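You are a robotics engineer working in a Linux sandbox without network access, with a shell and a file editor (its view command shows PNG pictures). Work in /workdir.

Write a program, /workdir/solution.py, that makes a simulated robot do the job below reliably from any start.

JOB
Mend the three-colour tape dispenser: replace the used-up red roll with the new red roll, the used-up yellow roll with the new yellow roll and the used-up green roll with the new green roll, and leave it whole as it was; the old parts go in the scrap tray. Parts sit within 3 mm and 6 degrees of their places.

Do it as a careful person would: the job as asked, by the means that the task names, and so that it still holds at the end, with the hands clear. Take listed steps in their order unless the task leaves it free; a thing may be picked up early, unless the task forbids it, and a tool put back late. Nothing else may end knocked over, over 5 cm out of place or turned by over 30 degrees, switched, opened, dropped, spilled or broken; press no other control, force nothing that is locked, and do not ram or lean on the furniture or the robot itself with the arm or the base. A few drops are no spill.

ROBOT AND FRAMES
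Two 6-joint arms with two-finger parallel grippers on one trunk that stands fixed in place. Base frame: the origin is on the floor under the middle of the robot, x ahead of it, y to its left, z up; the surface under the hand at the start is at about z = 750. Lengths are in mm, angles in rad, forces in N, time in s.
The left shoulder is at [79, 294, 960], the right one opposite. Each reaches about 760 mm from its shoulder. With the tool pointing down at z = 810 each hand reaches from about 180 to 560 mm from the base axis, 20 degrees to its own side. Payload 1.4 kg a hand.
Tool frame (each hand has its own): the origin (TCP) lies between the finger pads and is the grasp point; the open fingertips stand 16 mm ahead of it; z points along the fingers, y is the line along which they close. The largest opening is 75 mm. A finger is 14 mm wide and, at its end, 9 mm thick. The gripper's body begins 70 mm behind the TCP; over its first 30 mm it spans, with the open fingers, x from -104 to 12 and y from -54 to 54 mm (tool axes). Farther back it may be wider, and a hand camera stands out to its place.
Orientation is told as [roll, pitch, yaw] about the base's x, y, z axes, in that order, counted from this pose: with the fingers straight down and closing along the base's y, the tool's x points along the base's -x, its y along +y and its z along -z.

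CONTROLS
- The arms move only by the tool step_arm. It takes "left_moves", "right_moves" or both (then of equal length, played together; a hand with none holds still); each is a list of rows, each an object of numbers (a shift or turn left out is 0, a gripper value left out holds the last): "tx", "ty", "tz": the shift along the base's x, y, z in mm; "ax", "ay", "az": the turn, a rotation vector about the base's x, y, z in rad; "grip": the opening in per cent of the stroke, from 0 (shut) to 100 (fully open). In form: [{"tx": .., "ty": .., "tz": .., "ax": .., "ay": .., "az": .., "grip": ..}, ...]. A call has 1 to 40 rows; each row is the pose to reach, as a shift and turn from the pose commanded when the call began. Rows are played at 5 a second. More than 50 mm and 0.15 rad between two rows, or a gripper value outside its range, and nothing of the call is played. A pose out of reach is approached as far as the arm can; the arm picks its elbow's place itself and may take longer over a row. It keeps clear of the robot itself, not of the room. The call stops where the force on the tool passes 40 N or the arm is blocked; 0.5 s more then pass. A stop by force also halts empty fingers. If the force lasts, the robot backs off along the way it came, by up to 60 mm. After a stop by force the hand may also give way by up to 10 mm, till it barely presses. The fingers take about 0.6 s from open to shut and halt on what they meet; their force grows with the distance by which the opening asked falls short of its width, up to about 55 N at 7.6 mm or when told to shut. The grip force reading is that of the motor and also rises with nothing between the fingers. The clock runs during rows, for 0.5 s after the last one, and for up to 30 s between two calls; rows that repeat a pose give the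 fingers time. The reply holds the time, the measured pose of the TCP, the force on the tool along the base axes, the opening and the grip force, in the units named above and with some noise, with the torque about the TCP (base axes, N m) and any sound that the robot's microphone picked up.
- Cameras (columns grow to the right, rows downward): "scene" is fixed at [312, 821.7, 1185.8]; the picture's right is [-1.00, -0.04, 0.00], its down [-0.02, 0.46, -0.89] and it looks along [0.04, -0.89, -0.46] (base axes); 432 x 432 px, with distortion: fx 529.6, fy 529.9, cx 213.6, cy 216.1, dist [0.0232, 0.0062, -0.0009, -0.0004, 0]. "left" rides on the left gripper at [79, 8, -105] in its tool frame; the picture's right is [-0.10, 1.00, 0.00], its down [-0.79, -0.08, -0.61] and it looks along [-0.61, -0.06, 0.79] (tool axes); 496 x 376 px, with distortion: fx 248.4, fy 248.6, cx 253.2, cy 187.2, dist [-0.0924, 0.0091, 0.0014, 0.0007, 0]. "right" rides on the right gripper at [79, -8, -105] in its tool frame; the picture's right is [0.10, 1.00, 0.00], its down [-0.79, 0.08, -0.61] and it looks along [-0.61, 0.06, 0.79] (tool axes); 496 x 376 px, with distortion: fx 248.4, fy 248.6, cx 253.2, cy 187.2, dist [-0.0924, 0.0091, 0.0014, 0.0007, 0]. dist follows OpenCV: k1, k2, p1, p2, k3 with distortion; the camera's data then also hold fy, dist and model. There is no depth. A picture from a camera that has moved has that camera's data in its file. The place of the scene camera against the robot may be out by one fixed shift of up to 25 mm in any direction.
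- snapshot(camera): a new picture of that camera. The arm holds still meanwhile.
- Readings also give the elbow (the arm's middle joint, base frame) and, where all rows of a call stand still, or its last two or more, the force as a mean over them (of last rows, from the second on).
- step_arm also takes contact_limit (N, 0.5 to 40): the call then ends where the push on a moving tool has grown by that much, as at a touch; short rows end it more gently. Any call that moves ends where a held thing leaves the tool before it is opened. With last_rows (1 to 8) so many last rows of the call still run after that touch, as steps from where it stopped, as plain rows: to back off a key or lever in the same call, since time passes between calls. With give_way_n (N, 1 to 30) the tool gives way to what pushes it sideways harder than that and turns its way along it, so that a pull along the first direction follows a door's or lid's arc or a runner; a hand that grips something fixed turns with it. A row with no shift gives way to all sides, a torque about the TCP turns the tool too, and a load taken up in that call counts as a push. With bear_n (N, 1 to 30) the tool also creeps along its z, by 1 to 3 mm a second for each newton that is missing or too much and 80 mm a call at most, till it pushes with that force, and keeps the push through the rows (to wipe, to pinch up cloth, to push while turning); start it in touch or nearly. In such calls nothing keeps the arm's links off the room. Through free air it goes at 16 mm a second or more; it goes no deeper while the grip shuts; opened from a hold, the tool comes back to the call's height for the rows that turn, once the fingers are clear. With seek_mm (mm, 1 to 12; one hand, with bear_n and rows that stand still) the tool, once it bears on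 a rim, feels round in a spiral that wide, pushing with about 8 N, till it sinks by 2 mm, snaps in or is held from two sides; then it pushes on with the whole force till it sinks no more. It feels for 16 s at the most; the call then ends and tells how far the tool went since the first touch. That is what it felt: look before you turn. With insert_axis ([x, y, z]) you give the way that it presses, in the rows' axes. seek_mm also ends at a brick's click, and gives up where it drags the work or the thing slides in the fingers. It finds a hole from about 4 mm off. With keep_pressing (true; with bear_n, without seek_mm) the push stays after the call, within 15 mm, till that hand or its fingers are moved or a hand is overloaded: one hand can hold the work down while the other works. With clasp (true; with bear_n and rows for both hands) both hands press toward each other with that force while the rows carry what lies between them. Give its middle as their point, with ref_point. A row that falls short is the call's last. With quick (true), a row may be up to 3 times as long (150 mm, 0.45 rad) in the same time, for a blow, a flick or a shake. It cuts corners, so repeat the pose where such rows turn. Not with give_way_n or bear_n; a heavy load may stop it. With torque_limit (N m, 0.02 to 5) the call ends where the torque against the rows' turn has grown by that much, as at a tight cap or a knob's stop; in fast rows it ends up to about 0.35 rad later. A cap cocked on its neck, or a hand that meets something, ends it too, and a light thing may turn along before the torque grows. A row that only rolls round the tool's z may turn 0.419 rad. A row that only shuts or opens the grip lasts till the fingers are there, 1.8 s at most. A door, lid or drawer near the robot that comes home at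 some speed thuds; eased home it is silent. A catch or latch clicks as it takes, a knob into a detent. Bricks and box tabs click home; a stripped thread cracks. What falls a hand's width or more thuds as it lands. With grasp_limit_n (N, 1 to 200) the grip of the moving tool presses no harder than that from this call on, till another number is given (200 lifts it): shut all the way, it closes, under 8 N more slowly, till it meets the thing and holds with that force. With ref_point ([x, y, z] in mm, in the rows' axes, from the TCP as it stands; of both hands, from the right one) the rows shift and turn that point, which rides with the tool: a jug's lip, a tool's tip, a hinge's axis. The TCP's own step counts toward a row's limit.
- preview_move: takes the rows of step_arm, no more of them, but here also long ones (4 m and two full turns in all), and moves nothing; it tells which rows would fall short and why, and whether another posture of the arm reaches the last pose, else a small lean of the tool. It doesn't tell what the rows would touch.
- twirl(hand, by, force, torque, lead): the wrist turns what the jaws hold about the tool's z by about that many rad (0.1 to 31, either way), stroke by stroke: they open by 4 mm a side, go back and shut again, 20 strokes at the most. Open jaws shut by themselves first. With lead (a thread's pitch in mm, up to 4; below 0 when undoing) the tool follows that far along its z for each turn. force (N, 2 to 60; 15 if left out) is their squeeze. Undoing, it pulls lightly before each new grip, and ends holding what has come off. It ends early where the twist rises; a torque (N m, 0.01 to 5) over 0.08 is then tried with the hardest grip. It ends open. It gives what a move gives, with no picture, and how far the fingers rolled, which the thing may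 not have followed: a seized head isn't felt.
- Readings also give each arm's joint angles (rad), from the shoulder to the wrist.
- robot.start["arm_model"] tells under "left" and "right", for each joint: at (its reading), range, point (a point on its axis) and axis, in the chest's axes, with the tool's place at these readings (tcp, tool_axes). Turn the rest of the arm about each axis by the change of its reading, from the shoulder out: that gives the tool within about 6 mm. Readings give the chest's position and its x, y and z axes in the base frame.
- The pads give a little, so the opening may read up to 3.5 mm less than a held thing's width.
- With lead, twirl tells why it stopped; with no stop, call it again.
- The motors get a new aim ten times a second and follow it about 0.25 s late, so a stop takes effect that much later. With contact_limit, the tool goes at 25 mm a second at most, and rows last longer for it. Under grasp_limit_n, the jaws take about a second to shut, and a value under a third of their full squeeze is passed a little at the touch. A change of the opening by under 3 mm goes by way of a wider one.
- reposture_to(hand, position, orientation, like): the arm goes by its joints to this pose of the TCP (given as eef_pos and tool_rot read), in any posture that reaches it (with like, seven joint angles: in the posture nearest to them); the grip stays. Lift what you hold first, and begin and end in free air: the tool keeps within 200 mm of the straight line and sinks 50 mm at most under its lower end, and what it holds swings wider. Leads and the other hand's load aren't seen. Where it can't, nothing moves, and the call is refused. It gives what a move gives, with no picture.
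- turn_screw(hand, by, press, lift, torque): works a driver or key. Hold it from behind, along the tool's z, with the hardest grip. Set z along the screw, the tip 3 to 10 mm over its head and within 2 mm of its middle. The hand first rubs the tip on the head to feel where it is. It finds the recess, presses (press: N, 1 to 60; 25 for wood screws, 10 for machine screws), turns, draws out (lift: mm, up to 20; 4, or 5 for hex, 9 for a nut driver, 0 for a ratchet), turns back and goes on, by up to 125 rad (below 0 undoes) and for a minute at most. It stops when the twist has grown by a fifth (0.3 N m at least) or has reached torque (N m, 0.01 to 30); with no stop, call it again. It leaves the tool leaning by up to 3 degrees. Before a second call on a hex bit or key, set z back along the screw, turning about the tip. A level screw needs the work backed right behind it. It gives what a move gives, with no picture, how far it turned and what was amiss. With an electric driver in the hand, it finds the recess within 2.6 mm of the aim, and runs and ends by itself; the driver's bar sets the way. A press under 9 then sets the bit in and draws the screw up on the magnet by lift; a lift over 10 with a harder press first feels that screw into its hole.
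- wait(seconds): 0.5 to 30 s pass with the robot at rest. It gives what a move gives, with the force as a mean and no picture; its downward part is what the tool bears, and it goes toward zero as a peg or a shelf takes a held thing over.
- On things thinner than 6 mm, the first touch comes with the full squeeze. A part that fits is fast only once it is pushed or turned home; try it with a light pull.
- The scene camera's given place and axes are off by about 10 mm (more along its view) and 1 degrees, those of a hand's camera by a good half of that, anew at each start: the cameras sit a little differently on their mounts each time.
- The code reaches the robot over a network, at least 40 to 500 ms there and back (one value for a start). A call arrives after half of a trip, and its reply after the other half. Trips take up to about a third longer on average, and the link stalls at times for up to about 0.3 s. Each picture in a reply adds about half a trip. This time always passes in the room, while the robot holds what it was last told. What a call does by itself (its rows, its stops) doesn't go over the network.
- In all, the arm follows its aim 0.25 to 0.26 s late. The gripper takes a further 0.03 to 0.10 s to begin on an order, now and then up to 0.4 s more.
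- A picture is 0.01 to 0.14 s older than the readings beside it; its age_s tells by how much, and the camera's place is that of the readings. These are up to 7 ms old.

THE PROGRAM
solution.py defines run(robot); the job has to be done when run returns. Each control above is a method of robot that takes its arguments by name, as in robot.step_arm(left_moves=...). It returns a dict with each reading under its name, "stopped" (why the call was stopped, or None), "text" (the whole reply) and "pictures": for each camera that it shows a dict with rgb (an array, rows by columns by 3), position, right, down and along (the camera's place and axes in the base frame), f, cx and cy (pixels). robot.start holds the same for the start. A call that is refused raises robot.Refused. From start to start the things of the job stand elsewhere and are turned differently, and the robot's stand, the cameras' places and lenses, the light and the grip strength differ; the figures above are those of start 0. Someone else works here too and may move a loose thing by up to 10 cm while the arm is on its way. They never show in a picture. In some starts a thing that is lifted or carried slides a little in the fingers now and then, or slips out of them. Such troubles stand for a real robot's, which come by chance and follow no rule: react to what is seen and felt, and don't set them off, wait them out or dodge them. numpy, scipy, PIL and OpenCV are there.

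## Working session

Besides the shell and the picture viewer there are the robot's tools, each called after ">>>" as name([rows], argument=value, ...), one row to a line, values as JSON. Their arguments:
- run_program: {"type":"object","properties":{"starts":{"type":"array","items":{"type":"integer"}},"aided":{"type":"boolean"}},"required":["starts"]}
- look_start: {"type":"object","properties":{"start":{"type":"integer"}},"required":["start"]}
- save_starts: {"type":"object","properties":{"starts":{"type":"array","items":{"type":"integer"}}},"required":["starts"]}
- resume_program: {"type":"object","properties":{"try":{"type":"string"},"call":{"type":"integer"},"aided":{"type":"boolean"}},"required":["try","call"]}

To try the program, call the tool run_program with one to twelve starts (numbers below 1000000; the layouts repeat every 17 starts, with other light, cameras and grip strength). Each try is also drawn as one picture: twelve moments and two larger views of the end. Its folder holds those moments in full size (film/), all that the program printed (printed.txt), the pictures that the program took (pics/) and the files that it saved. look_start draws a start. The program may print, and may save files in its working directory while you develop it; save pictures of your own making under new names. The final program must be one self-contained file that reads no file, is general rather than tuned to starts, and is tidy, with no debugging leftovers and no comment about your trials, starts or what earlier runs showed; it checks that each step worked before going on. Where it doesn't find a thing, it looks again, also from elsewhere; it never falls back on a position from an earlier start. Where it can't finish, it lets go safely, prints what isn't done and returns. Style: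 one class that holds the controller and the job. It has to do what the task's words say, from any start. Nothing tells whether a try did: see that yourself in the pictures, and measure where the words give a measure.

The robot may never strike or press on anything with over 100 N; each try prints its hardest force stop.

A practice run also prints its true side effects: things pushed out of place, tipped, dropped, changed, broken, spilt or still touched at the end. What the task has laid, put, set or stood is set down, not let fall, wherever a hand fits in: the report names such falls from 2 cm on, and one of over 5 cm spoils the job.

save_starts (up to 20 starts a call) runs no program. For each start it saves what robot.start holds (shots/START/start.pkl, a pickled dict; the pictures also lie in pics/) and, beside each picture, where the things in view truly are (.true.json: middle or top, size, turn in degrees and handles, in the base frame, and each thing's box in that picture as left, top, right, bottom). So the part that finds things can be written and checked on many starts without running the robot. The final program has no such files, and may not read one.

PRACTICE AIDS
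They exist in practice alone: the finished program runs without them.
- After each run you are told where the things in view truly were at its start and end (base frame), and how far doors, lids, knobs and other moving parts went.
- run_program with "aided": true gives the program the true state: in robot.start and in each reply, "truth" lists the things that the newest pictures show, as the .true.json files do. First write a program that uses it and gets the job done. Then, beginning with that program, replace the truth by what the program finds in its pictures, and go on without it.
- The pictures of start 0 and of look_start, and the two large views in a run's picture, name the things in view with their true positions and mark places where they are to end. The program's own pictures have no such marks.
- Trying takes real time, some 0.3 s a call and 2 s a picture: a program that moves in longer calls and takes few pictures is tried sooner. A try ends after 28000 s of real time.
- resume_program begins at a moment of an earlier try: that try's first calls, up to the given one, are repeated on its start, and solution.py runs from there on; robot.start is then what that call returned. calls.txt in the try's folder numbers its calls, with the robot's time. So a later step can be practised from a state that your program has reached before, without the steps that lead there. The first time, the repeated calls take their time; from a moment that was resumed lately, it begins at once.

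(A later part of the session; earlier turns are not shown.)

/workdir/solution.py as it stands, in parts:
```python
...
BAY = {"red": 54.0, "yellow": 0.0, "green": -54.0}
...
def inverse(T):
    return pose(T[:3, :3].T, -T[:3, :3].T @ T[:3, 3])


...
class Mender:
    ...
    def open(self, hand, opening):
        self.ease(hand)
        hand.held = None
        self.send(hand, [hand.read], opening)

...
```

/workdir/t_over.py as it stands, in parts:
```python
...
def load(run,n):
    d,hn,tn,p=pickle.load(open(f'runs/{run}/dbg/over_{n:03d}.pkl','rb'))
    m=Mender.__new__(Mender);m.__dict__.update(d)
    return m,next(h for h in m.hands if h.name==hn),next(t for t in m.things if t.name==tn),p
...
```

```bash
cd /workdir && cat src/e_robot.py
```

```text
# ------------------------------------------------------------------------------------ the robot

REACH_MARGIN = 0.1
SAFE_HEIGHT = TABLE + 105
DOWN = np.diag([-1.0, 1.0, -1.0])
BACK = np.array([-0.42, 0.0, -0.91])  # The way, in the tool's frame, in which a hand leaves the other.
TERM_DOUBT = np.radians([2, 2, 2, 2, 2, 2, 0, 0.3, 0.4, 2, 2, 2, 0, 0, 0, 0.4, 0.4, 0.4])
STANDS_OUT = PIN - HALF
SPARE = 14  # How much wider than a thing the fingers open.
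ROOMY = 4.5  # The room between the fingers of both hands that allows for the errors of both arms.
HOVER = 48
TRIES = 7
# Grips, the best first. Those from the side are the ones that fit between the dispenser's walls.
CORE_GRIPS = [in_hand(tilt, along, 9) for tilt, along in
              ((113, -1), (-67, -1), (119, 0), (-74, 1), (125, 2), (106, -2), (-61, -2), (-55, -4))]
ROLL_GRIPS = [in_hand(tilt, along, 9 if tilt > 0 else 10.5) for tilt, along in
              ((113, -1.5), (-71, 2), (119, -0.5), (-74, 3), (125, 1.5), (-67, 0.5), (106, -3.5))]
DRUM_GRIPS = [in_hand(tilt, -6, 10) for tilt in (113, -67, 124, -77, 103, -56, 131, -49)]
TOP_GRIPS = [in_hand(tilt, 0, 13.5) for tilt in (15, 9, 24, 0, 31, -9, 38, -18)]
COLLAR_GRIPS = [in_hand(tilt, HALF, 16.7 + 0.135 * abs(tilt)) for tilt in (24, 17, 31, 9, 38, 0, -9)]
SPINDLE_GRIPS = [shift(Z * -5) @ grip for grip in COLLAR_GRIPS]
PUSH_GRIPS = [in_hand(tilt, SPINDLE, 16) for tilt in (17, 24, 9, 0)]
ALL_AXES = [apply(spin(Z, heading) @ spin(Y, tilt), Z)
            for tilt, count in ((0, 1), (28, 10), (58, 12), (87, 20), (122, 12), (157, 10), (180, 1))
            for heading in np.arange(count) * 360 / count]
ROLLED = np.array([spin(X, degrees) for degrees in range(0, 360, 5)])
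IN_THE_AIR = np.array([shift((x, y, TABLE + 155)) @ spin(Z, heading) @ spin(Y, -rise)
                       for x in (330, 400) for y in (-130, -50, 30, 110)
                       for heading in range(0, 360, 15) for rise in (20, 40, 60)])
Trouble = RuntimeError  # Raised where a step did not go as it should.


class Mender:
    """Both arms, what they know of the desk, and the job."""

    def __init__(self, robot):
        self.robot, start = robot, robot.start
        chest = pose(np.transpose(start["chest axes"]), start["chest position"])
        self.hands = [Record(name=name, arm=make_arm(start["arm_model"][name], chest), held=None,
                             lead=np.zeros(6), camera=nominal_camera(name), terms=slice(18 * k, 18 * k + 18))
                      for k, name in enumerate(SIDE)]
        self.left, self.right = self.hands
        self.left.other, self.right.other = self.right, self.left
        # The keeper works at the bay; the helper draws, threads and pushes the spindle.
        self.keeper, self.helper = self.hands
        self.read(start)
        for hand in self.hands:
            hand.mount = inverse(hand.read) @ make_view(start["pictures"][hand.name]).camera
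        # The joint errors of both arms and the dispenser's x, y and heading, with their covariance.
        self.belief = np.zeros(39)
        self.doubt = np.diag(np.r_[TERM_DOUBT, TERM_DOUBT, 50, 50, 0.3] ** 2)
        self.dispenser = self.tray = None
        self.cores = {c: make_thing(f"used-up {c} roll", c, CORE, 12, 0) for c in COLOURS}
        self.rolls = {c: make_thing(f"new {c} roll", c, ROLL, 18, None) for c in COLOURS}
        self.spindles = {c: make_thing(f"spindle of the {c} roll", c, DRUM, 22, 0) for c in COLOURS}
        self.things = [*self.cores.values(), *self.rolls.values(), *self.spindles.values()]
        self.bays = dict(self.cores)
        # By the desk's cells: how surely bare it is, where close views show edges, where fingers met something.
        self.bare, self.edges, self.bumps = np.zeros((3, *CELLS.shape[:2]))
        self.sounds, self.caught = "", 0

    # ---------------------------------------------------------------------------- moving

    def read(self, reply):
        for hand in self.hands:
            rotation = Rotation.from_euler("xyz", reply[hand.name + "_tool_rot"]).as_matrix() @ DOWN
            hand.read = pose(rotation, reply[hand.name + "_eef_pos"])
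            hand.q, hand.width = solve(hand.arm, hand.read), reply[hand.name + "_gripper_width"]

    def errors(self, hand, q):
        return joint_errors(self.belief[hand.terms], joint_loads(hand.arm, q))

    def tool(self, hand, q=None):
        """Where the tool truly is at these joint readings, as far as is known."""
        q = hand.q if q is None else q
        return forward(hand.arm, q + self.errors(hand, q))[0]

    def joints_for(self, hand, T):
        """The joint readings at which the tool truly has this pose, and their margin."""
        true = solve(hand.arm, T)
        q = true - self.errors(hand, true - self.errors(hand, true))
        return np.clip(q, *(hand.arm.range + (0.08, -0.08)).T), min(margin(hand.arm, true), margin(hand.arm, q))

    def as_read(self, hand, T):
        """The pose that the readings give when the tool truly has this one."""
        return forward(hand.arm, self.joints_for(hand, T)[0])[0]

    def reaches(self, hand, T, rise=0):
        """Whether the hand can have this pose and rise straight from it, clear of the trunk."""
        for height in np.linspace(0, rise, 3 if rise else 1):
            q, room = self.joints_for(hand, shift(Z * height) @ T)
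            if room < REACH_MARGIN or not self.clear_of_trunk(hand, q):
                return False
        return True

    def clear_of_trunk(self, hand, q):
        return all(clearance(apply(T, hand_points()), TRUNK) > room
                   for T, room in ((forward(hand.arm, q)[0], 13), (self.tool(hand, q), 3)))

    def send(self, hand, path, opening=None, **options):
        """Play poses, given as they are to be read, as rows; the first that falls short is the last."""
        base, count = hand.read, int(np.ceil(len(path) / np.ceil(len(path) / 20)))
        for first in range(0, len(path), count):
            rows = [dict(zip(("tx", "ty", "tz", "ax", "ay", "az"), difference(T, base).tolist()))
                    for T in path[first:first + count]]
            if opening is not None:
                rows[0]["grip"] = float(min(100, 100 * opening / STROKE))
            try:
                reply = self.robot.step_arm(**{hand.name + "_moves": rows}, **options)
            except self.robot.Refused as reason:
                raise Trouble(f"a move of the {hand.name} arm was refused: {reason}") from reason
            self.read(reply)
            heard = str(reply.get("heard", ""))
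            self.sounds += heard
            if hand.held and "pop" in heard:
                hand.held.fast = False
            if reply["stopped"]:
                hand.lead = np.zeros(6)
                raise Trouble(f"the {hand.name} arm stopped: {reply['stopped']}")
            if "out of reach" in reply["text"]:
                return
            base = path[first:first + count][-1]
        hand.lead = hand.lead + difference(base, hand.read)

    def ease(self, hand):
        """Take back what the command has run ahead of a hand that something held up."""
        lead = norm(hand.lead[:3])
        if lead > 11:
            count = int(max(lead / 20, norm(hand.lead[3:]) / 0.1)) + 2
            backs = np.linspace(0, hand.lead * (5 / lead - 1), count)[1:]
            self.send(hand, [pose(turn(back[3:]) @ hand.read[:3, :3], hand.read[:3, 3] + back[:3]) for back in backs])

    def line(self, hand, T, step=15, opening=None):
        """Move straight to a true pose."""
        goal = self.as_read(hand, T)
        distance, turning = apart(hand.read, goal)
        count = int(max(distance / step, turning / 0.1)) + 1
        self.send(hand, [blend(hand.read, goal, (k + 1) / count) for k in range(count)], opening)

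    def settle(self, hand, T, within=1.0, tries=4):
        """Work off what the joints' friction leaves of the way; tell whether that succeeded."""
        share, before = 1.0, np.zeros(3)
        for _ in range(tries):
            miss = difference(T, self.tool(hand))[:3]
            if norm(miss) < within:
                break
            share, before = share / 2 if miss @ before < 0 else share, miss
            self.line(hand, blend(self.tool(hand), T, share), 3)
        return apart(self.tool(hand), T)[0] < within + 2

    def approach(self, hand, T, gaps, way=Z):
        """Come toward a pose from one side, mending the course at each gap and never going back."""
        for gap in gaps:
            left = (self.tool(hand)[:3, 3] - T[:3, 3]) @ way
            self.line(hand, shift(way * min(gap, left)) @ T, 4 + max(gap, 0) / 5)

    def lower_into(self, hand, T, gaps, mouth):
        """Lower a held thing gently into an opening; it must get nearer than `mouth` to its place."""
        self.approach(hand, T, gaps)
        if self.tool(hand)[2, 3] - T[2, 3] > mouth:
            self.approach(hand, T, gaps[-1:])
        self.caught = self.caught + 1 if self.tool(hand)[2, 3] - T[2, 3] > mouth else 0
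        if self.caught:
            raise Trouble(f"the {hand.held.name} is caught on an edge")

    def aside(self):
        """How far to aim off the middle of an opening after the thing was caught on its edge."""
        return (0, -1.5, 1.5)[self.caught % 3]

    def withdraw(self, hand, way=Z, distance=50):
        self.ease(hand)
        self.line(hand, shift(way * distance) @ self.tool(hand), 10)

    def lowest(self, hand, T):
        return min(apply(T, hand_points())[:, 2].min(), apply(T, Z * 15)[2] - (30 if hand.held else 0))

    def follow(self, hand, stops, opening=None):
        """Move by the joints from stop to stop; gives the joint readings that the arm has passed."""
        path = [hand.q]
        for stop in stops:
            poses = [forward(hand.arm, q)[0] for q in np.linspace(path[-1], stop, 13)]
            steps = np.array([apart(A, B) for A, B in zip(poses, poses[1:])]) / (32 if hand.held else 42, 0.13)
            path += list(np.linspace(path[-1], stop, int(12 * steps.max()) + 2)[1:])
        self.send(hand, [forward(hand.arm, q)[0] for q in path[1:]], opening)
        return path[:np.argmin([norm(q - hand.q) for q in path]) + 1]

    def route(self, hand, T):
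        """Stops that lead to a pose above everything on the desk, clear of the robot itself and of walls."""
        now, (goal, room), options = self.tool(hand), self.joints_for(hand, T), []
        if room < 0:
            raise Trouble(f"a place is out of the {hand.name} arm's reach")
        for extra in (0, 25, 50, 80, 120):
            stops = []
            for end, q in ((now, hand.q), (T, goal)):
                rise = max(0, SAFE_HEIGHT - self.lowest(hand, end)) + extra
                outward = (end[:3, 3] - hand.arm.points[0]) * (1, 1, 0)
                way = Z + unit(outward) * np.interp(norm(outward), (230, 280, 460, 540), (0.4, 0, 0, -0.5))
                stops.append(self.joints_for(hand, shift(way * rise) @ end)[0] if rise else q)
            way = [(q, self.tool(hand, q)) for q in np.linspace(*stops, 16)]
            walled = [in_side_walls(apply(P, hand_points()), now, T).sum() for _, P in way]
            gaps = [hands_apart(P, STROKE, self.tool(hand.other), hand.other.width) for _, P in way]
            fault = (5 * (max(walled) - max(walled[0], walled[-1])) + max(0, min(gaps[0], gaps[-1], 25) - min(gaps))
                     + 3 * max(0, SAFE_HEIGHT - 12 - min(self.lowest(hand, P) for _, P in way))
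                     + 50 * sum(not self.clear_of_trunk(hand, q) for q, _ in way))
            options.append((fault + extra / 10, [*stops, goal]))
            if not fault:
                break
        return cheapest(options)

    def travel(self, hand, T, opening=None):
        """Go to a pose, straight if it is near and else by a route; come back if the way is barred."""
        def near(limit):
            return norm(self.tool(hand)[:2, 3] - T[:2, 3]) < limit and apart(self.tool(hand), T)[1] < 0.6
        if near(25):
            return self.line(hand, T, 25, opening)
        trail = self.follow(hand, self.route(hand, T), opening)
        if not near(45):
            trail += self.follow(hand, self.route(hand, T), opening)
        if not (near(45) and self.settle(hand, T, 12, 2)):
            self.follow(hand, trail[::-1])
            raise Trouble(f"the {hand.name} hand did not get where it should")
        hand.lead = np.zeros(6)

    def park(self, hand):
        """Take a hand out of the other's way, high up on its own side."""
        side = SIDE[hand.name]
        T = shift((300, 400 * side, 990)) @ spin(Z, 20 * side) @ pose(DOWN) @ spin(Y, -10)
        if apart(self.tool(hand), T)[0] > 30:
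            self.travel(hand, T)

    def open(self, hand, opening):
        self.ease(hand)
        hand.held = None
        self.send(hand, [hand.read], opening)

    def shut(self, hand, force, width):
        """Grip gently, and tell by the opening whether the fingers hold something of this width."""
        self.send(hand, [hand.read], 0, grasp_limit_n=force)
        return -3.5 < hand.width - width < 0.05

    def take(self, hand, thing, place):
        """Note that the hand holds a thing which was at this place."""
        hand.held, hand.gripped, hand.meetings = thing, hand.width, 0
        hand.holds = self.between_pads(inverse(self.tool(hand)) @ place, True)
        thing.place, thing.done = None, False
        if self.bays[thing.colour] is thing:
            self.bays[thing.colour] = None

    @staticmethod
    def between_pads(T, centred=False):
        """The nearest pose that the pads allow to a round thing, with its y along the tool's."""
        axis = T[:3, 0] * (1, 0, 1)
        return axis_pose(T[:3, 3] * (1, not centred, 1), axis, np.cross(axis, Y))
```

```bash
cd /workdir && cat src/c_models.py
```

```text
# ------------------------------------------------------------------------ shapes of the things

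def lines(items, step, trim=1.0):
    """Edges along straight lines, each given as start, end, inner side and change of colour."""
    rows = []
    for start, end, inward, change in items:
        start, span = np.array(start, float), np.subtract(end, start)
        count = max(1, round((norm(span) - 2 * trim) / step) + 1)
        for t in np.linspace(trim, norm(span) - trim, count + 2)[1:-1]:
            rows.append([start + unit(span) * t, unit(span), inward, change])
    return tuple(np.array(rows, float).reshape(-1, 4, 3).transpose(1, 0, 2))


def arc(eye, radius, place, inward, change, facing=(-1.0, 1.0)):
    """Edges on a circle round x where the mantle faces the eye so much; inward is (x, radial)."""
    t = np.linspace(0, 2 * np.pi, int(3.2 * radius), endpoint=False)
    out = np.c_[np.zeros(len(t)), np.cos(t), np.sin(t)]
    toward = (unit(eye - out * radius - X * place) * out).sum(1)
    out = out[(toward > facing[0]) & (toward < facing[1])]
    return (out * radius + X * place, np.cross(X, out), out * inward[1] + X * inward[0],
            np.tile(change, (len(out), 1)))


def flanks(eye, radius, start, end, change):
    """The two straight edges in a cylinder's outline."""
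    distance, items = np.hypot(eye[1], eye[2]), []
    for side in (-1, 1) if distance > radius + 1 else ():
        t = np.arctan2(eye[2], eye[1]) + side * np.arccos(radius / distance)
        out = np.array([0, np.cos(t), np.sin(t)])
        items.append((out * radius + X * start, out * radius + X * end, -out, change))
    return lines(items, 2.0, 0.0)


def rims(eye, radius, start, end, change):
    """The round edges in a cylinder's outline."""
    return [arc(eye, radius, place, (0, -1), change, (-1, -0.05)) if side * (eye[0] - place) > 0
            else arc(eye, radius, place, (-side, 0), change, (0.1, 1))
            for side, place in ((-1, start), (1, end))]


def joined(parts):
    return tuple(np.concatenate(arrays) for arrays in zip(*parts))


def parts_of(radius, spindle):
    """A new roll, a used-up core or a bare spindle as cylinders: radius, start, end and material.
    `spindle` tells how far a spindle stands out of its home in a ring; it is None without one."""
    parts = {ROLL: [(ROLL, -HALF, HALF, "tape"), (CORE, -HALF - 0.1, HALF + 0.1, "card")],
             CORE: [(CORE, -HALF, HALF, "card"), (CORE + 0.1, -3.2, 3.2, "tape")], DRUM: []}[radius]
    if spindle is None:
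        return parts + [(BORE, -HALF - 0.2, HALF + 0.2, "air")]
    return parts + [(r, start + spindle, end + spindle, "black")
                    for r, start, end in ((DRUM, -NOSE, HALF), (COLLAR, HALF, SPINDLE), (2.5, -PIN, PIN))]


def round_model(colour, radius, spindle):
    """The edges of what `parts_of` describes."""
    hue, parts = HUE[colour], parts_of(radius, spindle)
    solids = [cylinder(r, start, end, -0.7) for r, start, end, _ in parts[:1] + parts[1 + (radius > DRUM):]]

    def model(eye):
        face, outline, edges = np.sign(eye[0]) * HALF, hue if radius == ROLL else ANY, []
        if radius > DRUM:
            edges += rims(eye, radius, -HALF, HALF, outline)
            edges.append(flanks(eye, radius, -HALF, HALF, outline))
        if radius == ROLL:
            edges.append(arc(eye, CORE, face, (0, 1), hue * 0.5 + DARK * 0.7))
        if radius == CORE:
            edges += [arc(eye, CORE, side * 3.2, (-side, 0), hue + DARK * 0.36, (0.12, 1)) for side in (-1, 1)]
        if spindle is None:
            edges.append(arc(eye, BORE, face, (0, 1), LIGHT))
        else:
            drum, collar = ((r - GLOSS, start, end, DARK) for r, start, end, _ in parts[-3:-1])
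            edges += [rims(eye, *drum)[0], flanks(eye, *drum), flanks(eye, *collar), rims(eye, *collar)[1]]
        return joined(edges), solids
    return model


def dispenser_shape():
    """The edges and the solids of the dispenser: four slotted walls, the labelled front and the base."""
    half, base, slot = 7.35, -30.7, 3.7
    outer = 81 + half
    wall = [(-46.5, -8.8), (-25, 12), (-7.9, 12), (7.9, 12), (24, 12), (50, -0.3)]
    brow, foot = np.array([0, 84.8, -0.3]), np.array([0, 97.3, base])
    items, solids = [], []
    for x in (-81, -27, 27, 81):
        for side in (-1, 1):
            face = x + side * half
            items += [((face, *wall[k]), (face, *wall[k + 1]), -side * X, LIGHT if abs(face) < 85 else ANY)
                      for k in (0, 1, 3, 4)]
            items.append(((x - half, side * 7.9, 12), (x + half, side * 7.9, 12), side * Y, LIGHT))
        for outline in ([(-46.5, base), *wall[:3], (-slot, 5.4), (-slot, base)],
                        [(slot, base), (slot, 5.4), *wall[3:], (50, base)],
                        [(-slot, base), (slot, base), (slot, -2.5), (-slot, -2.5)]):
            solids.append(solid([(x + side * half, *p) for p in outline for side in (-1, 1)], -0.4))
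    front = [(50, base), wall[-1], brow[1:], foot[1:]]
    solids.append(solid([(side * outer, *p) for p in front for side in (-1, 1)], -0.4))
    for colour, x in BAY.items():
        items.append(((x - 27 + half, *wall[-1]), (x + 27 - half, *wall[-1]), Y, LIGHT))
        left, right, hue = X * (x - 13.9), X * (x + 13.9), HUE[colour]
        for a, b in ((np.array([0, 54, -0.3]), np.array([0, 72, -0.3])),
                     (brow + (foot - brow) * 0.22 + Y * 0.3, brow + (foot - brow) * 0.77 + Y * 0.3)):
            items += [(a + left, a + right, b - a, hue), (b + left, b + right, a - b, hue),
                      (a + left, b + left, X, hue), (a + right, b + right, -X, hue)]
    for side in (-1, 1):
        items.append(((side * outer, -46.5, base), foot + side * outer * X, Z, LIGHT))
        items.append(((side * outer, *wall[-1]), brow + side * outer * X, -side * X, ANY))
    items.append((foot - outer * X, foot + outer * X, Z, LIGHT))
    return lines(items, 4.0, 0.0), solids + [box((-89.5, -54, -AXLE_HEIGHT), (89.5, 100, base - 1))]


DISPENSER_EDGES, DISPENSER_SOLIDS = dispenser_shape()
LABELS = [(0, 63, 0), (0, 91, -15)]
FINGER = [(6.5, 15, 2.7), (-6.4, 15, 2.7), (6.5, -12, 7.5), (-25.5, -12, 7.5), (6.5, -48, 22.4),
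          (-38, -30, 10), (6.5, -62, 24), (-62, -48, 14), (-100, -62, 14)]


def finger_model(width):
    """The outline of both fingers as their own camera sees it; FINGER holds x, z and thickness."""
    items = []
    for side in (-1, 1):
        def at(x, z, thick):
            return np.array([x, side * (width / 2 + thick), z])
        tip, heel = at(6.5, 15, 0), at(-6.4, 15, 0)
        items += [(tip, at(*FINGER[0]), -Z, DARK), (at(*FINGER[0]), at(*FINGER[2]), -side * Y, DARK),
                  (at(*FINGER[2]), at(6.5, -43, 20.3), -side * Y, DARK), (tip, heel, side * Y, DARK),
                  (heel, at(-32, -21, 0), side * Y, DARK)]
    edges = joined([lines(items, 2.0, 0.5), lines(items[::5], 0.4, 0.6)])
    return lambda eye: (edges, [])


def hand_parts(width):
    """The corners of a hand's two fingers, body, wrist and camera, in the tool's frame."""
    fingers = [np.array([(x, side * (width / 2 + k * thick), z) for x, z, thick in FINGER for k in (0, 1)])
               for side in (-1, 1)]
    corners = np.array([(x, y, z) for x in (-1, 1) for y in (-1, 1) for z in (-1, 1)])
    return fingers + [corners * half + middle for half, middle in (
        ((58, 56, 19), (-46, 0, -81)), ((34, 34, 55), (-45, 0, -155)), ((58, 19, 15), (46, 0, -116)))]


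@lru_cache(None)
def hand_shape(width):
    """A hand's convex parts, and points along their edges that are densest at the fingertips."""
    parts, points = hand_parts(width), []
    for finger in parts[:2]:
        for a, b in ((0, 2), (0, 12), (1, 5), (2, 16), (3, 17), (5, 13), (3, 7), (7, 17)):
            points.append(finger[a] + np.outer(np.linspace(0, 1, 14 if a < 4 < b else 5) ** 2, finger[b] - finger[a]))
    points += [part.mean(0) + lattice((1, 0.5), (1, 1), (1, 1)) * np.ptp(part, axis=0) / 2 for part in parts[2:]]
    body = parts[2].mean(0) + lattice((1, 0.2), (1, 0.2), (1, 1)) * np.ptp(parts[2], axis=0) / 2
    return Record(solids=[solid(part) for part in parts], points=np.concatenate(points), body=body)


def hand_solids(width, grow=0.0):
    return [planes - [0, 0, 0, grow] for planes in hand_shape(round(width)).solids]


def hand_points(width=STROKE):
    return hand_shape(round(width)).points


def bodies_apart(A, B):
    """How far the bodies of two hands are from where the robot itself would keep them apart."""
    shape = hand_shape(STROKE)
    return min(clearance(apply(T, shape.body), shape.solids[2:3]) for T in (inverse(A) @ B, inverse(B) @ A)) - 21


def hands_apart(A, width, B, other_width):
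    """The clearance between two hands."""
    return min(clearance(apply(inverse(B) @ A, hand_points(width)), hand_solids(other_width)),
               clearance(apply(inverse(A) @ B, hand_points(other_width)), hand_solids(width)), bodies_apart(A, B))


def nominal_camera(hand):
    right, along = unit([-0.0975 * SIDE[hand], 0.9952, 0]), np.array([-0.6091, -0.0596 * SIDE[hand], 0.7908])
    along = unit(along - right * (along @ right))
    return pose(np.c_[right, np.cross(along, right), along], (79.2, 7.7 * SIDE[hand], -104.3))


def in_hand(tilt, along, depth):
    """A thing's pose in the tool's frame: its axis is `tilt` degrees off the way back along the
    fingers, and the point `along` its axis lies `depth` ahead of the TCP."""
    axis = np.array([-np.sin(np.radians(tilt)), 0, -np.cos(np.radians(tilt))])
    return axis_pose(Z * depth - axis * along, axis, np.cross(axis, Y))


TRUNK = [box((-150, -445, 780), (160, 445, 852)), box((0, 250, 850), (110, 350, 1050)),
         box((0, -350, 850), (110, -250, 1050))]


def in_side_walls(points, *places):
    """Which points are so far aside of the desk's middle and of these places that a wall may stand there."""
    ys = [place[1, 3] for place in places]
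    low, high = min([-300] + ys) - 85, max([300] + ys) + 85
    return (points[:, 0] > 280) & (points[:, 2] < TABLE + 215) & ((points[:, 1] < low) | (points[:, 1] > high))


def make_thing(name, colour, radius, force, spindle):
    """`fast` tells whether a spindle has snapped into it, `shifted` whether it has been set down elsewhere,
    `hint` where to look if its place is lost; `sought` and `missed` count such searches, and the vain ones."""
    return Record(name=name, colour=colour, radius=radius, force=force, spindle=spindle, fast=spindle is not None,
                  place=None, shifted=False, hint=MIDDLE, sought=0, missed=0, done=False)


def model_of(thing):
    return round_model(thing.colour, thing.radius, thing.spindle)


def solids_of(thing):
    return [cylinder(r, start, end, 1) for r, start, end, _ in parts_of(thing.radius, thing.spindle)]


def resting_height(parts, axis):
    """How far a round thing's middle is above its lowest point."""
    return max(r * np.hypot(*axis[:2]) - min(start * axis[2], end * axis[2]) for r, start, end, _ in parts)


def girth(thing, grip):
    """The width of a thing where the pads meet it."""
    return 2 * (COLLAR if apply(inverse(grip), 10 * Z)[0] > HALF else thing.radius)


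def from_side(grip):
    return abs(grip[2, 0]) < 0.68


def from_nose(grip):
    return grip[2, 0] >= 0.68
```

```bash
cd /workdir && sed -n 1,60p src/a_geometry.py; grep -n "NOSE\b.*=\|SPINDLE\b.*=" src/*.py | head
```

```text
"""Change the three rolls of a three-colour tape dispenser with two arms.

For each colour, one hand (the keeper) lifts the used-up roll out of its bay and the other (the helper)
draws the spindle from it. The core goes into the scrap tray. The helper threads the spindle into the
new roll, passes the roll to the keeper and pushes the spindle home; the keeper lowers it into the bay.

Things are found by their colours and measured by fitting the edges of their shapes in the pictures of
the hands' cameras. Every sight of the dispenser also corrects the arms' own readings.
"""
from collections import Counter
from contextlib import suppress
from functools import lru_cache
from itertools import chain, islice, product
from types import SimpleNamespace as Record

import cv2
import numpy as np
from scipy.spatial import ConvexHull
from scipy.spatial.transform import Rotation

# Lengths are in mm. Poses are 4 x 4 matrices. Rolls, cores and spindles have their axis along
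# their own x, which points from the spindle's nose to its collar. The dispenser's frame has its
# origin in the middle spindle, x along the spindles, y toward the cutters and z up.
COLOURS = ("red", "yellow", "green")
BAY = {"red": 54.0, "yellow": 0.0, "green": -54.0}
TABLE = 750.0
AXLE_HEIGHT = 45.0
ROLL, CORE, BORE, DRUM, COLLAR = 27.0, 17.0, 13.0, 12.5, 15.0  # Radii; a spindle is a drum with a collar.
HALF, NOSE, SPINDLE, PIN = 9.5, 15.5, 18.5, 24.5  # From the middle to a roll's face, the nose, collar and pins' ends.
TRAY = Record(half=np.array([85.0, 65.0]), floor=4.0, rim=25.0)
STROKE = 75.0
GLOSS = 0.35  # A shiny mantle mirrors its surroundings at the edges and looks this much thinner.
X, Y, Z = np.eye(3)
MIDDLE = X * 400 + Z * TABLE  # Of the part of the desk that both arms reach.
SIDE = {"left": 1, "right": -1}


# ---------------------------------------------------------------------------------- geometry

def unit(v):
    v = np.asarray(v, float)
    return v / np.maximum(np.linalg.norm(v, axis=-1, keepdims=True), 1e-9)


def norm(v):
    return float(np.linalg.norm(v))


def turn(vector):
    return cv2.Rodrigues(np.asarray(vector, float))[0]


def turn_of(matrix):
    return Rotation.from_matrix(matrix[:3, :3]).as_rotvec()


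def pose(rotation=np.eye(3), at=(0, 0, 0)):
    T = np.eye(4)
    T[:3, :3], T[:3, 3] = rotation, at
    return T
src/a_geometry.py:29:HALF, NOSE, SPINDLE, PIN = 9.5, 15.5, 18.5, 24.5  # From the middle to a roll's face, the nose, collar and pins' ends.
```

```bash
cd /workdir && cat src/g_plan.py
```

```text
    # ---------------------------------------------------------------------------- planning

    def bay(self, colour):
        return self.dispenser @ shift(X * BAY[colour])

    def in_bay(self, colour, place):
        """Whether both pins lie in the slots, the right way round and within 3 mm along them.
        Toward the collar's side the wall itself stops the roll well within that."""
        local = inverse(self.bay(colour)) @ place
        return -3 < local[0, 3] < 5 and norm(local[1:3, 3]) < 3.2 and angle(local[:3, 0], X) < 6

    def place_of(self, thing):
        return self.bay(thing.colour) if self.bays[thing.colour] is thing else thing.place

    def holder(self, thing):
        return next((hand for hand in self.hands if hand.held is thing), None)

    def relief(self, but=None):
        """How high things other than the dispenser may stand on each cell of the desk."""
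        heights, marked = np.where(self.bare > 0, 0.0, 35.0), False
        cells = np.dstack([CELLS, np.full(heights.shape, TABLE)])
        if but and but.place is not None:
            # Seen from afar, a thing hides the desk round it; there the close views count.
            middle, radius = but.place[:3, 3], max(but.radius, 20)
            heights *= np.select([cells_near(middle, radius + 11), cells_near(middle, radius + 27)], [0, 0.3], 1)
            marked = mended_edges(self.edges, middle) | (self.bumps > 0)
        heights[self.on_dispenser(cells, 11)] = 12
        if self.tray is not None:
            beyond = (np.abs(apply(inverse(self.tray), cells)[..., :2]) - TRAY.half).max(2)
            heights[beyond < 10] = TRAY.rim
            heights[beyond < -10] = 0
        heights[marked] = 35
        for thing in self.things:
            if thing.place is not None and thing is not but:
                heights[cells_near(thing.place[:3, 3], max(thing.radius, 20) + 6)] = 2 * (thing.place[2, 3] - TABLE) + 4
        return np.maximum(heights, 1.5 * cv2.GaussianBlur(heights, (0, 0), 3))

    @staticmethod
    def crowding(T, width, heights):
        """How much of a hand that closes on this width dips into what may stand on the desk."""
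        points = apply(T, np.r_[hand_points(width + SPARE), hand_points(width)])
        below = heights[cell_of(points)]
        return np.maximum(0, TABLE + below + 4 - points[:, 2])[below > 1].sum() / 5

    def plan(self, hand, place, grips, width, heights):
        """The reachable tool pose, with one of these grips on a round thing at this place, that
        keeps the hand clearest of all around it and the arm most at ease; None if there is none."""
        outline, walls = hand_points(width + SPARE), moved(self.dispenser, DISPENSER_SOLIDS)
        floor, options = min(TABLE + TRAY.floor, place[2, 3] - max(HALF, width / 2 * norm(place[:2, 0]))), []
        surroundings = place[:3, 3] + lattice((40, 20), (0, 1), (0, 1))
        for rank, grip in enumerate(grips):
            poses = place @ ROLLED[::1 if from_side(grip) else 3] @ inverse(grip)
            for T, q, raised in zip(poses, solve(hand.arm, poses), solve(hand.arm, shift(Z * HOVER) @ poses)):
                if T[2, 2] > -0.6 or abs(T[2, 1]) > 0.5 or margin(hand.arm, q) < REACH_MARGIN:
                    continue
                points = apply(T, outline)
                room = clearance(points, walls)
                if room > -1.5 and points[:, 2].min() > floor + 1:
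                    eye = apply(T, hand.camera[:3, 3]) + Z * HOVER
                    hidden = (entry(surroundings - eye, moved(shift(-eye), TRUNK)[0]) < 1).mean()
                    strain = (15 * abs(q[5]) + np.interp(min(q[2], raised[2]), (0.4, 0.8, 1.1), (260, 36, 0))
                              + 200 * max(0, 0.3 - margin(hand.arm, q)))
                    tight = (np.interp(room, (-2, 5, 14), (275, 100, 0)) + 4 * max(0, 25 - clearance(points, TRUNK))
                             + 12 * in_side_walls(points, place).sum() + self.crowding(T, width, heights))
                    cost = tight + strain + 12 * rank + 150 * abs(T[2, 1]) + 300 * hidden
                    options.append(Record(T=T, grip=grip, width=width, cost=cost))
        options.sort(key=lambda option: option.cost)
        return next((option for option in options if self.reaches(hand, option.T, 45)), None)

    def plan_pick(self, hand, thing, grips):
        return self.plan(hand, self.place_of(thing), grips, 2 * max(thing.radius, COLLAR), self.relief(thing))

    def plan_thread(self, roll, grips):
        return self.plan(self.helper, roll.place @ shift(X * STANDS_OUT), grips, 2 * COLLAR, self.relief(roll))

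    def plan_seat(self, roll, grips):
        return self.plan(self.keeper, self.bay(roll.colour), grips, 2 * ROLL, self.relief())

    @staticmethod
    def good_grips(planner, roll, grips):
        """The grips with which a later step is about as easy as it can be, the best first."""
        plans = [plan for plan in (planner(roll, [grip]) for grip in grips) if plan]
        costs = [plan.cost + 2 * rank for rank, plan in enumerate(plans)]
        return [plans[k].grip for k in np.argsort(costs) if costs[k] < min(costs) + 40]

    def share_work(self, roll):
        """Choose which hand is to work at a roll's bay; it had best reach the scrap tray too."""
        costs = []
        for self.keeper, self.helper in (self.hands, self.hands[::-1]):
            seat = self.plan_seat(roll, ROLL_GRIPS)
            thread = roll.place is not None and self.plan_thread(roll, COLLAR_GRIPS)
            far = self.tray is None or norm(self.tray[:2, 3] - self.keeper.arm.points[0][:2]) > 610
            costs.append((seat.cost if seat else 999) + (min(thread.cost, 60) if thread else 60)
                         + (0 if self.keeper is self.porter() else 110 if far else 25))
        self.keeper, self.helper = self.hands if costs[0] <= costs[1] else self.hands[::-1]

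    def porter(self, core=None):
        """The hand that holds a used-up roll if it reaches the scrap tray, or else the one by the tray."""
        holder = core and self.holder(core)
        if holder and self.tray is not None and self.scrap_spot(holder) is not None:
            return holder
        return self.left if self.tray is None or self.tray[1, 3] > -30 else self.right

    @staticmethod
    def rests(hand, point, headings):
        """The poses in which what a hand holds can be set down on a point. A spindle that is held
        by its nose is tipped so far that it comes to lie on its side."""
        radius, steep = hand.held.radius, abs(hand.holds[2, 0])
        lying = [shift(point + Z * (radius + (radius == DRUM))) @ spin(Z, heading) for heading in headings]
        standing = [axis_pose(point + Z * (PIN if radius == DRUM else HALF), Z, X)]
        if from_nose(hand.holds):
            standing = [shift(point + Z * (PIN - 1)) @ spin(Z, heading) @ spin(Y, rise)
                        for heading in headings for rise in ((30, 40, 66) if radius == DRUM else (66,))]
        return lying * int(steep < 0.85) + standing * int(steep > 0.5)

    def scrap_spot(self, hand):
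        """A free place in the scrap tray for what a hand holds, in the tray's frame; None if there is none."""
        heights, options = self.relief(), []
        others = [core.place[:2, 3] for core in self.cores.values() if core.place is not None]
        for point in lattice((52, 26), (26, 26), (0, 1)) + Z * TRAY.floor:
            room = min([norm(apply(self.tray, point)[:2] - other) for other in others], default=99)
            for place in self.rests(hand, point, range(0, 360, 45)) if room > 36 else ():
                plan = self.plan(hand, self.tray @ place, [hand.holds], 2 * CORE, heights)
                if plan:
                    options.append((plan.cost - min(room, 70) - 0.3 * abs(point[0]), place))
        return cheapest(options)

    def bare_places(self, hands, radius):
        """Points of the desk with free room round them and near these hands, the best first."""
        room = cv2.distanceTransform(np.uint8(self.relief() < 15), cv2.DIST_L2, 5) * CELL
        room[self.on_dispenser(np.dstack([CELLS, np.full(room.shape, TABLE)]), radius + 15)] = 0
        stretch = np.max([np.linalg.norm(CELLS - hand.arm.points[0][:2], axis=2) for hand in hands], 0)
        merit = np.minimum(room, 65) - 0.25 * np.maximum(stretch - 450, 0) - 0.5 * np.maximum(310 - CELLS[..., 0], 0)
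        merit[(room < radius + 8) | (CELLS[..., 0] < 240) | (np.abs(CELLS[..., 1]) > 340)] = -np.inf
        if self.tray is not None:
            merit[cells_near(self.tray[:3, 3], 100)] = -np.inf
        while merit.max() > -np.inf:
            point = np.r_[CELLS[np.unravel_index(merit.argmax(), merit.shape)], TABLE]
            merit[cells_near(point, 30)] = -np.inf
            yield point

    def free_spot(self, hand):
        """A bare place for what a hand holds; if it can be, where the hand that will need it can take it."""
        thing, heights = hand.held, self.relief()
        user = (self.keeper, self.side_grips(thing)[:2]) if from_side(hand.holds) else (self.helper, TOP_GRIPS[:3])
        if from_nose(hand.holds):
            user = self.keeper, self.side_grips(thing)
        if thing.radius == CORE and thing.spindle is None:
            user = self.porter(), user[1]
        for grips in ([(hand, [hand.holds]), user], [(hand, [hand.holds])]):
            options = []
            for rank, point in enumerate(islice(self.bare_places([h for h, _ in grips], thing.radius), 15)):
                for place in self.rests(hand, point, range(0, 360, 30)):
                    plans = [self.plan(h, place, choice, 2 * thing.radius, heights) for h, choice in grips]
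                    if all(plans):
                        on_collar = max(0, -place[2, 0] - 0.55)
                        options.append((sum(plan.cost for plan in plans) + 10 * rank + 400 * on_collar, place))
                if options and min(cost for cost, _ in options) < 50 + 20 * rank:
                    break
            if options:
                return cheapest(options)
        raise Trouble(f"there is no free place for the {thing.name}")

    @staticmethod
    def side_grips(thing):
        return {DRUM: DRUM_GRIPS, CORE: CORE_GRIPS, ROLL: ROLL_GRIPS}[thing.radius]

    @staticmethod
    def end_grips(thing):
        return SPINDLE_GRIPS if thing.radius == DRUM else TOP_GRIPS

    @staticmethod
    def odd_grips(thing):
        """Grips that are good only for getting a thing out of an awkward place."""
        bare = thing.radius == DRUM
        sides = [in_hand(tilt, -6 * bare, 10) for tilt in (90, -90, 77, -103, 67, -113, 54, -126)]
        ends = [in_hand(tilt, 0, 18) for tilt in (-18, -9, 24, 31, 0, 15)] if bare else TOP_GRIPS
        return sides + [grip @ spin(Y, 180) for grip in ends]

    @staticmethod
    def pairings(holds, held_width, grips, width):
        """The roomiest ways to add one of these grips to a hold, with the fingers of both hands between
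        each other: the room, less the grip's rank, and the second hand's pose in the thing's frame."""
        own, pairs = inverse(holds), {}
        for rank, grip in enumerate(grips):
            for T in ROLLED @ inverse(grip):
                if abs(T[:3, 1] @ own[:3, 1]) < 0.5:
                    room = min(hands_apart(own, held_width, T, width + spare) for spare in (0, SPARE))
                    if room > 0.8:
                        room = min(room, bodies_apart(own, T) - 3, 6)
                        kind = (np.cross(T[:3, 1], own[:3, 1])[0] > 0, grip[0, 0] > 0)
                        pairs.setdefault(kind, []).append((room - 1.5 * max(0, ROOMY - room) - rank, T))
        return [max(ways, key=lambda way: way[0]) for ways in pairs.values()]

    def meeting(self, holder, grips, width):
        """Where in the air to hold a thing, and the other hand's pose in that thing's frame for one
        of these grips. None if the hands don't fit together, or if that has been tried twice with this hold."""
        if holder.meetings > 1:
            return None
        taker, own = holder.other, inverse(holder.holds)
        now = self.tool(holder) @ holder.holds
        upward = -1 if from_nose(holder.holds) else 1
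        places = np.r_[(IN_THE_AIR[:, None] @ spin(Z, 90 - 90 * upward) @ ROLLED[::3]).reshape(-1, 4, 4), [now]]
        over_tray = self.tray is not None and cells_near(self.tray[:3, 3], 80)
        heights = cv2.blur(np.maximum(self.relief(), TRAY.rim * over_tray), (25, 25))[cell_of(places[:, :3, 3])]
        corners, options = np.concatenate(hand_parts(STROKE)), []
        for room, T in self.pairings(holder.holds, holder.width, grips, width):
            poses = [(holder, places @ own), (taker, places @ T), (taker, places @ T @ shift(BACK * 80))]
            ease = np.min([margin(hand.arm, solve(hand.arm, P)) for hand, P in poses], 0)
            low = np.min([(P[:, 2, :3] @ corners.T).min(1) + P[:, 2, 3] for _, P in poses], 0)
            spread = sum(SIDE[hand.name] * (P[:, 1, :3] @ hand.arm.wrist + P[:, 1, 3]) for hand, P in poses[:2])
            merit = (100 * np.minimum(ease, 0.5) + np.interp(spread, (60, 170, 200), (-30, 25, 30))
                     + 8 * room - 0.5 * heights - 10 * sum(P[:, 2, 2] for _, P in poses[:2])
                     + 3 * (places[:, :3, :3] * now[:3, :3]).sum((1, 2)))
            merit[-1] += 20
            merit -= 50 * holder.meetings * (np.abs(places - now)[:, :3, 3].max(1) < 40)
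            tips_out = upward * places[:, 2, 0] < 0.2
            merit[(ease < REACH_MARGIN) | (low < SAFE_HEIGHT) | (spread < 60) | tips_out] = -np.inf
            options += [(merit[k], places[k], T) for k in np.argsort(-merit)[:20] if merit[k] > -np.inf]
        plans = []
        for merit, place, T in options:
            if self.reaches(holder, place @ own) and all(
                    self.reaches(taker, place @ T @ shift(BACK * gap)) for gap in (0, 80)):
                gap = bodies_apart(self.as_read(holder, place @ own), self.as_read(taker, place @ T))
                plans.append(Record(place=place, T=T, merit=merit + 6 * min(0, gap - 2)))
        return max(plans, key=lambda plan: plan.merit, default=None)
```

```bash
cd /workdir && cat t_seatg.py | head -30; ls -d runs/*/dbg | wc -l; python3 - <<'E'
import glob,pickle
from solution import *
for f in sorted(glob.glob('runs/042_start*/dbg/[0-9]*.pkl')):
    d=pickle.load(open(f,'rb'))
    if d['step']=='seat' and d['held']:
        print(f)
        for t in d['truth']: print(t)
        break
E
```

```text
from t_plan import *
G_=[in_hand(t,a,d) for t,a,d in((-67,.5,10.5),(-71,2,10.5),(-74,3,10.5))]
for s in range(17):
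    m=setup(s);o=f'{s:2}'
    for k in COLOURS:
        m.bays[k]=None;o+=' |'
        for g in G_+ROLL_GRIPS[:1]:
            p=m.plan_seat(m.rolls[k],[g]);o+=f' {p.cost:3.0f}/{p.room:.1f}' if p else '   -    '
        m.bays[k]=m.rolls[k]
    print(o)
153
runs/042_start238/dbg/138_l.pkl
{'name': 'three-colour tape dispenser', 'centre': [370.0, 90.0, 778.0], 'size': [179.0, 154.0, 57.0], 'yaw': -143.0, 'tilt': 0, 'foot_top_z': [750.0, 807.0]}
{'name': 'ribbed spindle', 'centre': [429.0, 97.0, 851.0], 'size': [30.0, 30.0, 49.0], 'yaw': -43.0, 'tilt': 91, 'foot_top_z': [834.0, 868.0]}
{'name': 'ribbed spindle', 'centre': [384.0, 72.0, 795.0], 'size': [30.0, 30.0, 49.0], 'yaw': -55.0, 'tilt': 90, 'foot_top_z': [780.0, 810.0]}
{'name': 'ribbed spindle', 'centre': [341.0, 40.0, 795.0], 'size': [30.0, 30.0, 49.0], 'yaw': -55.0, 'tilt': 90, 'foot_top_z': [780.0, 810.0]}
{'name': 'red roll', 'centre': [429.0, 97.0, 851.0], 'size': [54.0, 54.0, 19.0], 'yaw': -53.0, 'tilt': 89, 'foot_top_z': [812.0, 889.0]}
{'name': 'yellow roll', 'centre': [265.0, -298.0, 759.0], 'size': [54.0, 54.0, 19.0], 'yaw': 68.0, 'tilt': 0, 'foot_top_z': [750.0, 769.0]}
{'name': 'green roll', 'centre': [370.0, -93.0, 759.0], 'size': [54.0, 54.0, 19.0], 'yaw': 177.0, 'tilt': 0, 'foot_top_z': [750.0, 769.0]}
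{'name': 'used-up red roll', 'centre': [524.0, 346.0, 771.0], 'size': [34.0, 34.0, 19.0], 'yaw': -86.0, 'tilt': 90, 'foot_top_z': [750.0, 792.0]}
{'name': 'used-up yellow roll', 'centre': [384.0, 72.0, 795.0], 'size': [34.0, 34.0, 19.0], 'yaw': -42.0, 'tilt': 90, 'foot_top_z': [778.0, 812.0]}
{'name': 'used-up green roll', 'centre': [341.0, 40.0, 795.0], 'size': [34.0, 34.0, 19.0], 'yaw': -42.0, 'tilt': 90, 'foot_top_z': [778.0, 812.0]}
{'name': 'scrap', 'top': [471.0, 338.0, 754.0], 'size': [124.0, 164.0], 'yaw': -86.0}
{'name': 'tape dispenser', 'centre': [612.0, 37.0, 776.0], 'size': [49.0, 90.0, 52.0], 'yaw': -90.0, 'tilt': 0, 'foot_top_z': [750.0, 801.0]}
{'name': 'tape spindle', 'centre': [622.0, 37.0, 787.0], 'size': [26.0, 24.0, 30.0], 'yaw': 90.0, 'tilt': 90, 'foot_top_z': [774.0, 800.0]}
{'name': 'empty tape core', 'centre': [622.0, 33.0, 787.0], 'size': [35.0, 35.0, 12.0], 'yaw': 100.0, 'tilt': 90, 'foot_top_z': [769.0, 804.0]}
{'name': 'scrap tray', 'centre': [471.0, 338.0, 762.0], 'size': [130.0, 170.0, 25.0], 'yaw': -86.0, 'tilt': 0, 'foot_top_z': [750.0, 775.0]}
{'name': 'clear tape roll', 'centre': [601.0, -122.0, 756.0], 'size': [42.0, 42.0, 12.0], 'yaw': -90.0, 'tilt': 0, 'foot_top_z': [750.0, 762.0]}
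```

```bash
cd /workdir && cat > t_entry.py <<'E'
import glob,pickle,sys,numpy as np
from solution import *
R=[]
for run in sorted(glob.glob('runs/04[02]_start*')+glob.glob('runs/03[3-9]_start*')):
    fs=sorted(glob.glob(run+'/dbg/[0-9]*.pkl'))
    for f in fs:
        try: d=pickle.load(open(f,'rb'))
        except Exception as e: continue
        if d['step'] not in('seat','meet','hand_over','push_home','pick') or not d['held'] or not d['held'].startswith('new') or not d['truth']: continue
        col=d['held'].split()[1]
        P=inverse(d['dispenser'])@d['camera']@inverse(d['mount'])@d['holds']
        p=P[:3,3]-X*BAY[col]
        if not(30<p[2]<46 and abs(p[0])<8 and abs(p[1])<8): continue
        T={t['name']:t for t in d['truth']}
        if col+' roll' not in T or 'three-colour tape dispenser' not in T: continue
        D=T['three-colour tape dispenser'];ax=d['dispenser'][:3,0]*(1,1,0)
        a=np.radians(D['yaw']);c=[np.array([np.cos(a+k*np.pi/2),np.sin(a+k*np.pi/2),0]) for k in range(4)]
        ax=max(c,key=lambda v:v@ax)
        tr=(np.array(T[col+' roll']['centre'])-D['centre'])
        R.append((p[0],tr@ax-BAY[col],p[1],tr@np.cross(Z,ax)+23,p[2],T[col+' roll']['centre'][2]-795,d['holds'][0,0],d['hand']=='left',np.degrees(np.arcsin(P[2,0]))))
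R=np.array(R,float);print(len(R))
for lab,s in(('all',R[:,0]<99),('nose to cam',R[:,6]<0),('collar to cam',R[:,6]>0)):
    A=R[s];e=A[:,1]-A[:,0]
    print(lab,len(A),'believed x %.2f sd %.2f'%(A[:,0].mean(),A[:,0].std()),'true-believed x %.2f sd %.2f'%(e.mean(),e.std()),np.percentile(e,[0,5,50,95,100]).round(1),
      'y %.2f sd %.2f'%((A[:,3]-A[:,2]).mean(),(A[:,3]-A[:,2]).std()),'z %.2f sd %.2f'%((A[:,5]-A[:,4]).mean(),(A[:,5]-A[:,4]).std()))
E
time python3 t_entry.py
```

```text
169
all 169 believed x -2.01 sd 1.59 true-believed x 0.20 sd 1.12 [-3.7 -1.8  0.4  1.9  2.6] y -0.17 sd 1.02 z 0.37 sd 0.92
nose to cam 42 believed x -2.23 sd 1.61 true-believed x -0.69 sd 1.15 [-2.8 -2.6 -0.8  0.8  2.1] y -0.24 sd 0.87 z -0.09 sd 0.85
collar to cam 127 believed x -1.94 sd 1.58 true-believed x 0.49 sd 0.95 [-3.7 -1.1  0.7  1.9  2.6] y -0.14 sd 1.06 z 0.52 sd 0.89
real	0m11.172s
user	0m4.815s
sys	0m3.381s
```

```bash
cd /workdir && grep -l "does not sit in its bay\|caught on an edge\|has come loose" runs/*/printed.txt | tail -40 | while read f; do echo $f $(grep -c . $f) : $(grep "does not sit in its bay\|caught on an edge\|has come loose" $f | tr '\n' ';' | cut -c1-200); done; ls runs/041_start252/pics | wc -l; cat V | head -20
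```

```text
runs/024_start6/printed.txt 8 : the new red roll does not sit in its bay;the new red roll does not sit in its bay;the new red roll does not sit in its bay;the new red roll does not sit in its bay;
runs/025_start11/printed.txt 8 : the new red roll does not sit in its bay;the new red roll does not sit in its bay;the new red roll does not sit in its bay;the new red roll does not sit in its bay;the new red roll does not sit in its
runs/025_start12/printed.txt 8 : the new red roll does not sit in its bay;the new red roll does not sit in its bay;the new yellow roll does not sit in its bay;the new yellow roll does not sit in its bay;the new yellow roll does not s
runs/025_start15/printed.txt 8 : the new red roll does not sit in its bay;the new red roll does not sit in its bay;the new red roll does not sit in its bay;the new red roll does not sit in its bay;the new red roll does not sit in its
runs/025_start16/printed.txt 7 : the new red roll does not sit in its bay;the new yellow roll does not sit in its bay;the new yellow roll does not sit in its bay;the new yellow roll does not sit in its bay;the new yellow roll does no
runs/025_start20/printed.txt 6 : the new red roll does not sit in its bay;the new red roll does not sit in its bay;the new red roll does not sit in its bay;the new yellow roll does not sit in its bay;the new yellow roll does not sit
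runs/025_start23/printed.txt 7 : the new red roll does not sit in its bay;the new yellow roll does not sit in its bay;the new yellow roll does not sit in its bay;the new yellow roll does not sit in its bay;the new yellow roll does no
runs/025_start9/printed.txt 8 : the new red roll does not sit in its bay;the new red roll does not sit in its bay;the new red roll does not sit in its bay;the new red roll does not sit in its bay;the new red roll does not sit in its
runs/026_start34/printed.txt 4 : the spindle has come loose in the new green roll;the new green roll is caught on an edge;the new green roll is caught on an edge;
runs/027_start30/printed.txt 15 : the new yellow roll is caught on an edge;
runs/027_start31/printed.txt 15 : the new yellow roll is caught on an edge;the new yellow roll is caught on an edge;
runs/035_start191/printed.txt 17 : the new green roll does not sit in its bay;the new green roll does not sit in its bay;the new green roll does not sit in its bay;
runs/038_start227/printed.txt 2 : the new green roll is caught on an edge;
runs/038_start230/printed.txt 3 : the spindle of the green roll is caught on an edge;the spindle of the green roll is caught on an edge;
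runs/041_start244/printed.txt 2 : the spindle has come loose in the new green roll;
runs/041_start252/printed.txt 2 : the new yellow roll does not sit in its bay;
runs/043_start777777/printed.txt 7 : the new yellow roll does not sit in its bay;the spindle has come loose in the new yellow roll;
182
#!/usr/bin/env python3
# V run start:call ... -> v/m.jpg : crops round the fits of saved looks
import sys,glob,numpy as np,cv2,pickle
from mont import mont
from dev import make_view,project
r=int(sys.argv[1]);ims=[];labs=[];full=False;cols=4
for a in sys.argv[2:]:
    if a=='full': full=True;continue
    if ':' in a: s,a=a.split(':')
    f=glob.glob(f'/workdir/runs/{r:03d}_start{s}/dbg/{int(a):03d}_*.jpg')
    if not f: print('missing',s,a);continue
    im=cv2.imread(f[0])[...,::-1]
    if full: im=cv2.resize(im,None,fx=.62,fy=.62,interpolation=cv2.INTER_AREA)
    else:
        d=pickle.load(open(f[0][:-3]+'pkl','rb'));v=make_view(d['picture'])
        c=project(v,d['fits'][-1][0][:3,3])*2 if d['fits'] else np.array([496,300.])
        c=np.clip(c,[190,170],[802,582]).astype(int);im=im[c[1]-170:c[1]+170,c[0]-190:c[0]+190]
    ims.append(np.ascontiguousarray(im));labs.append(f'{s}:{a}')
mont(ims,'/workdir/v/m.jpg',3 if full else 5,1.0,labels=labs)
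```

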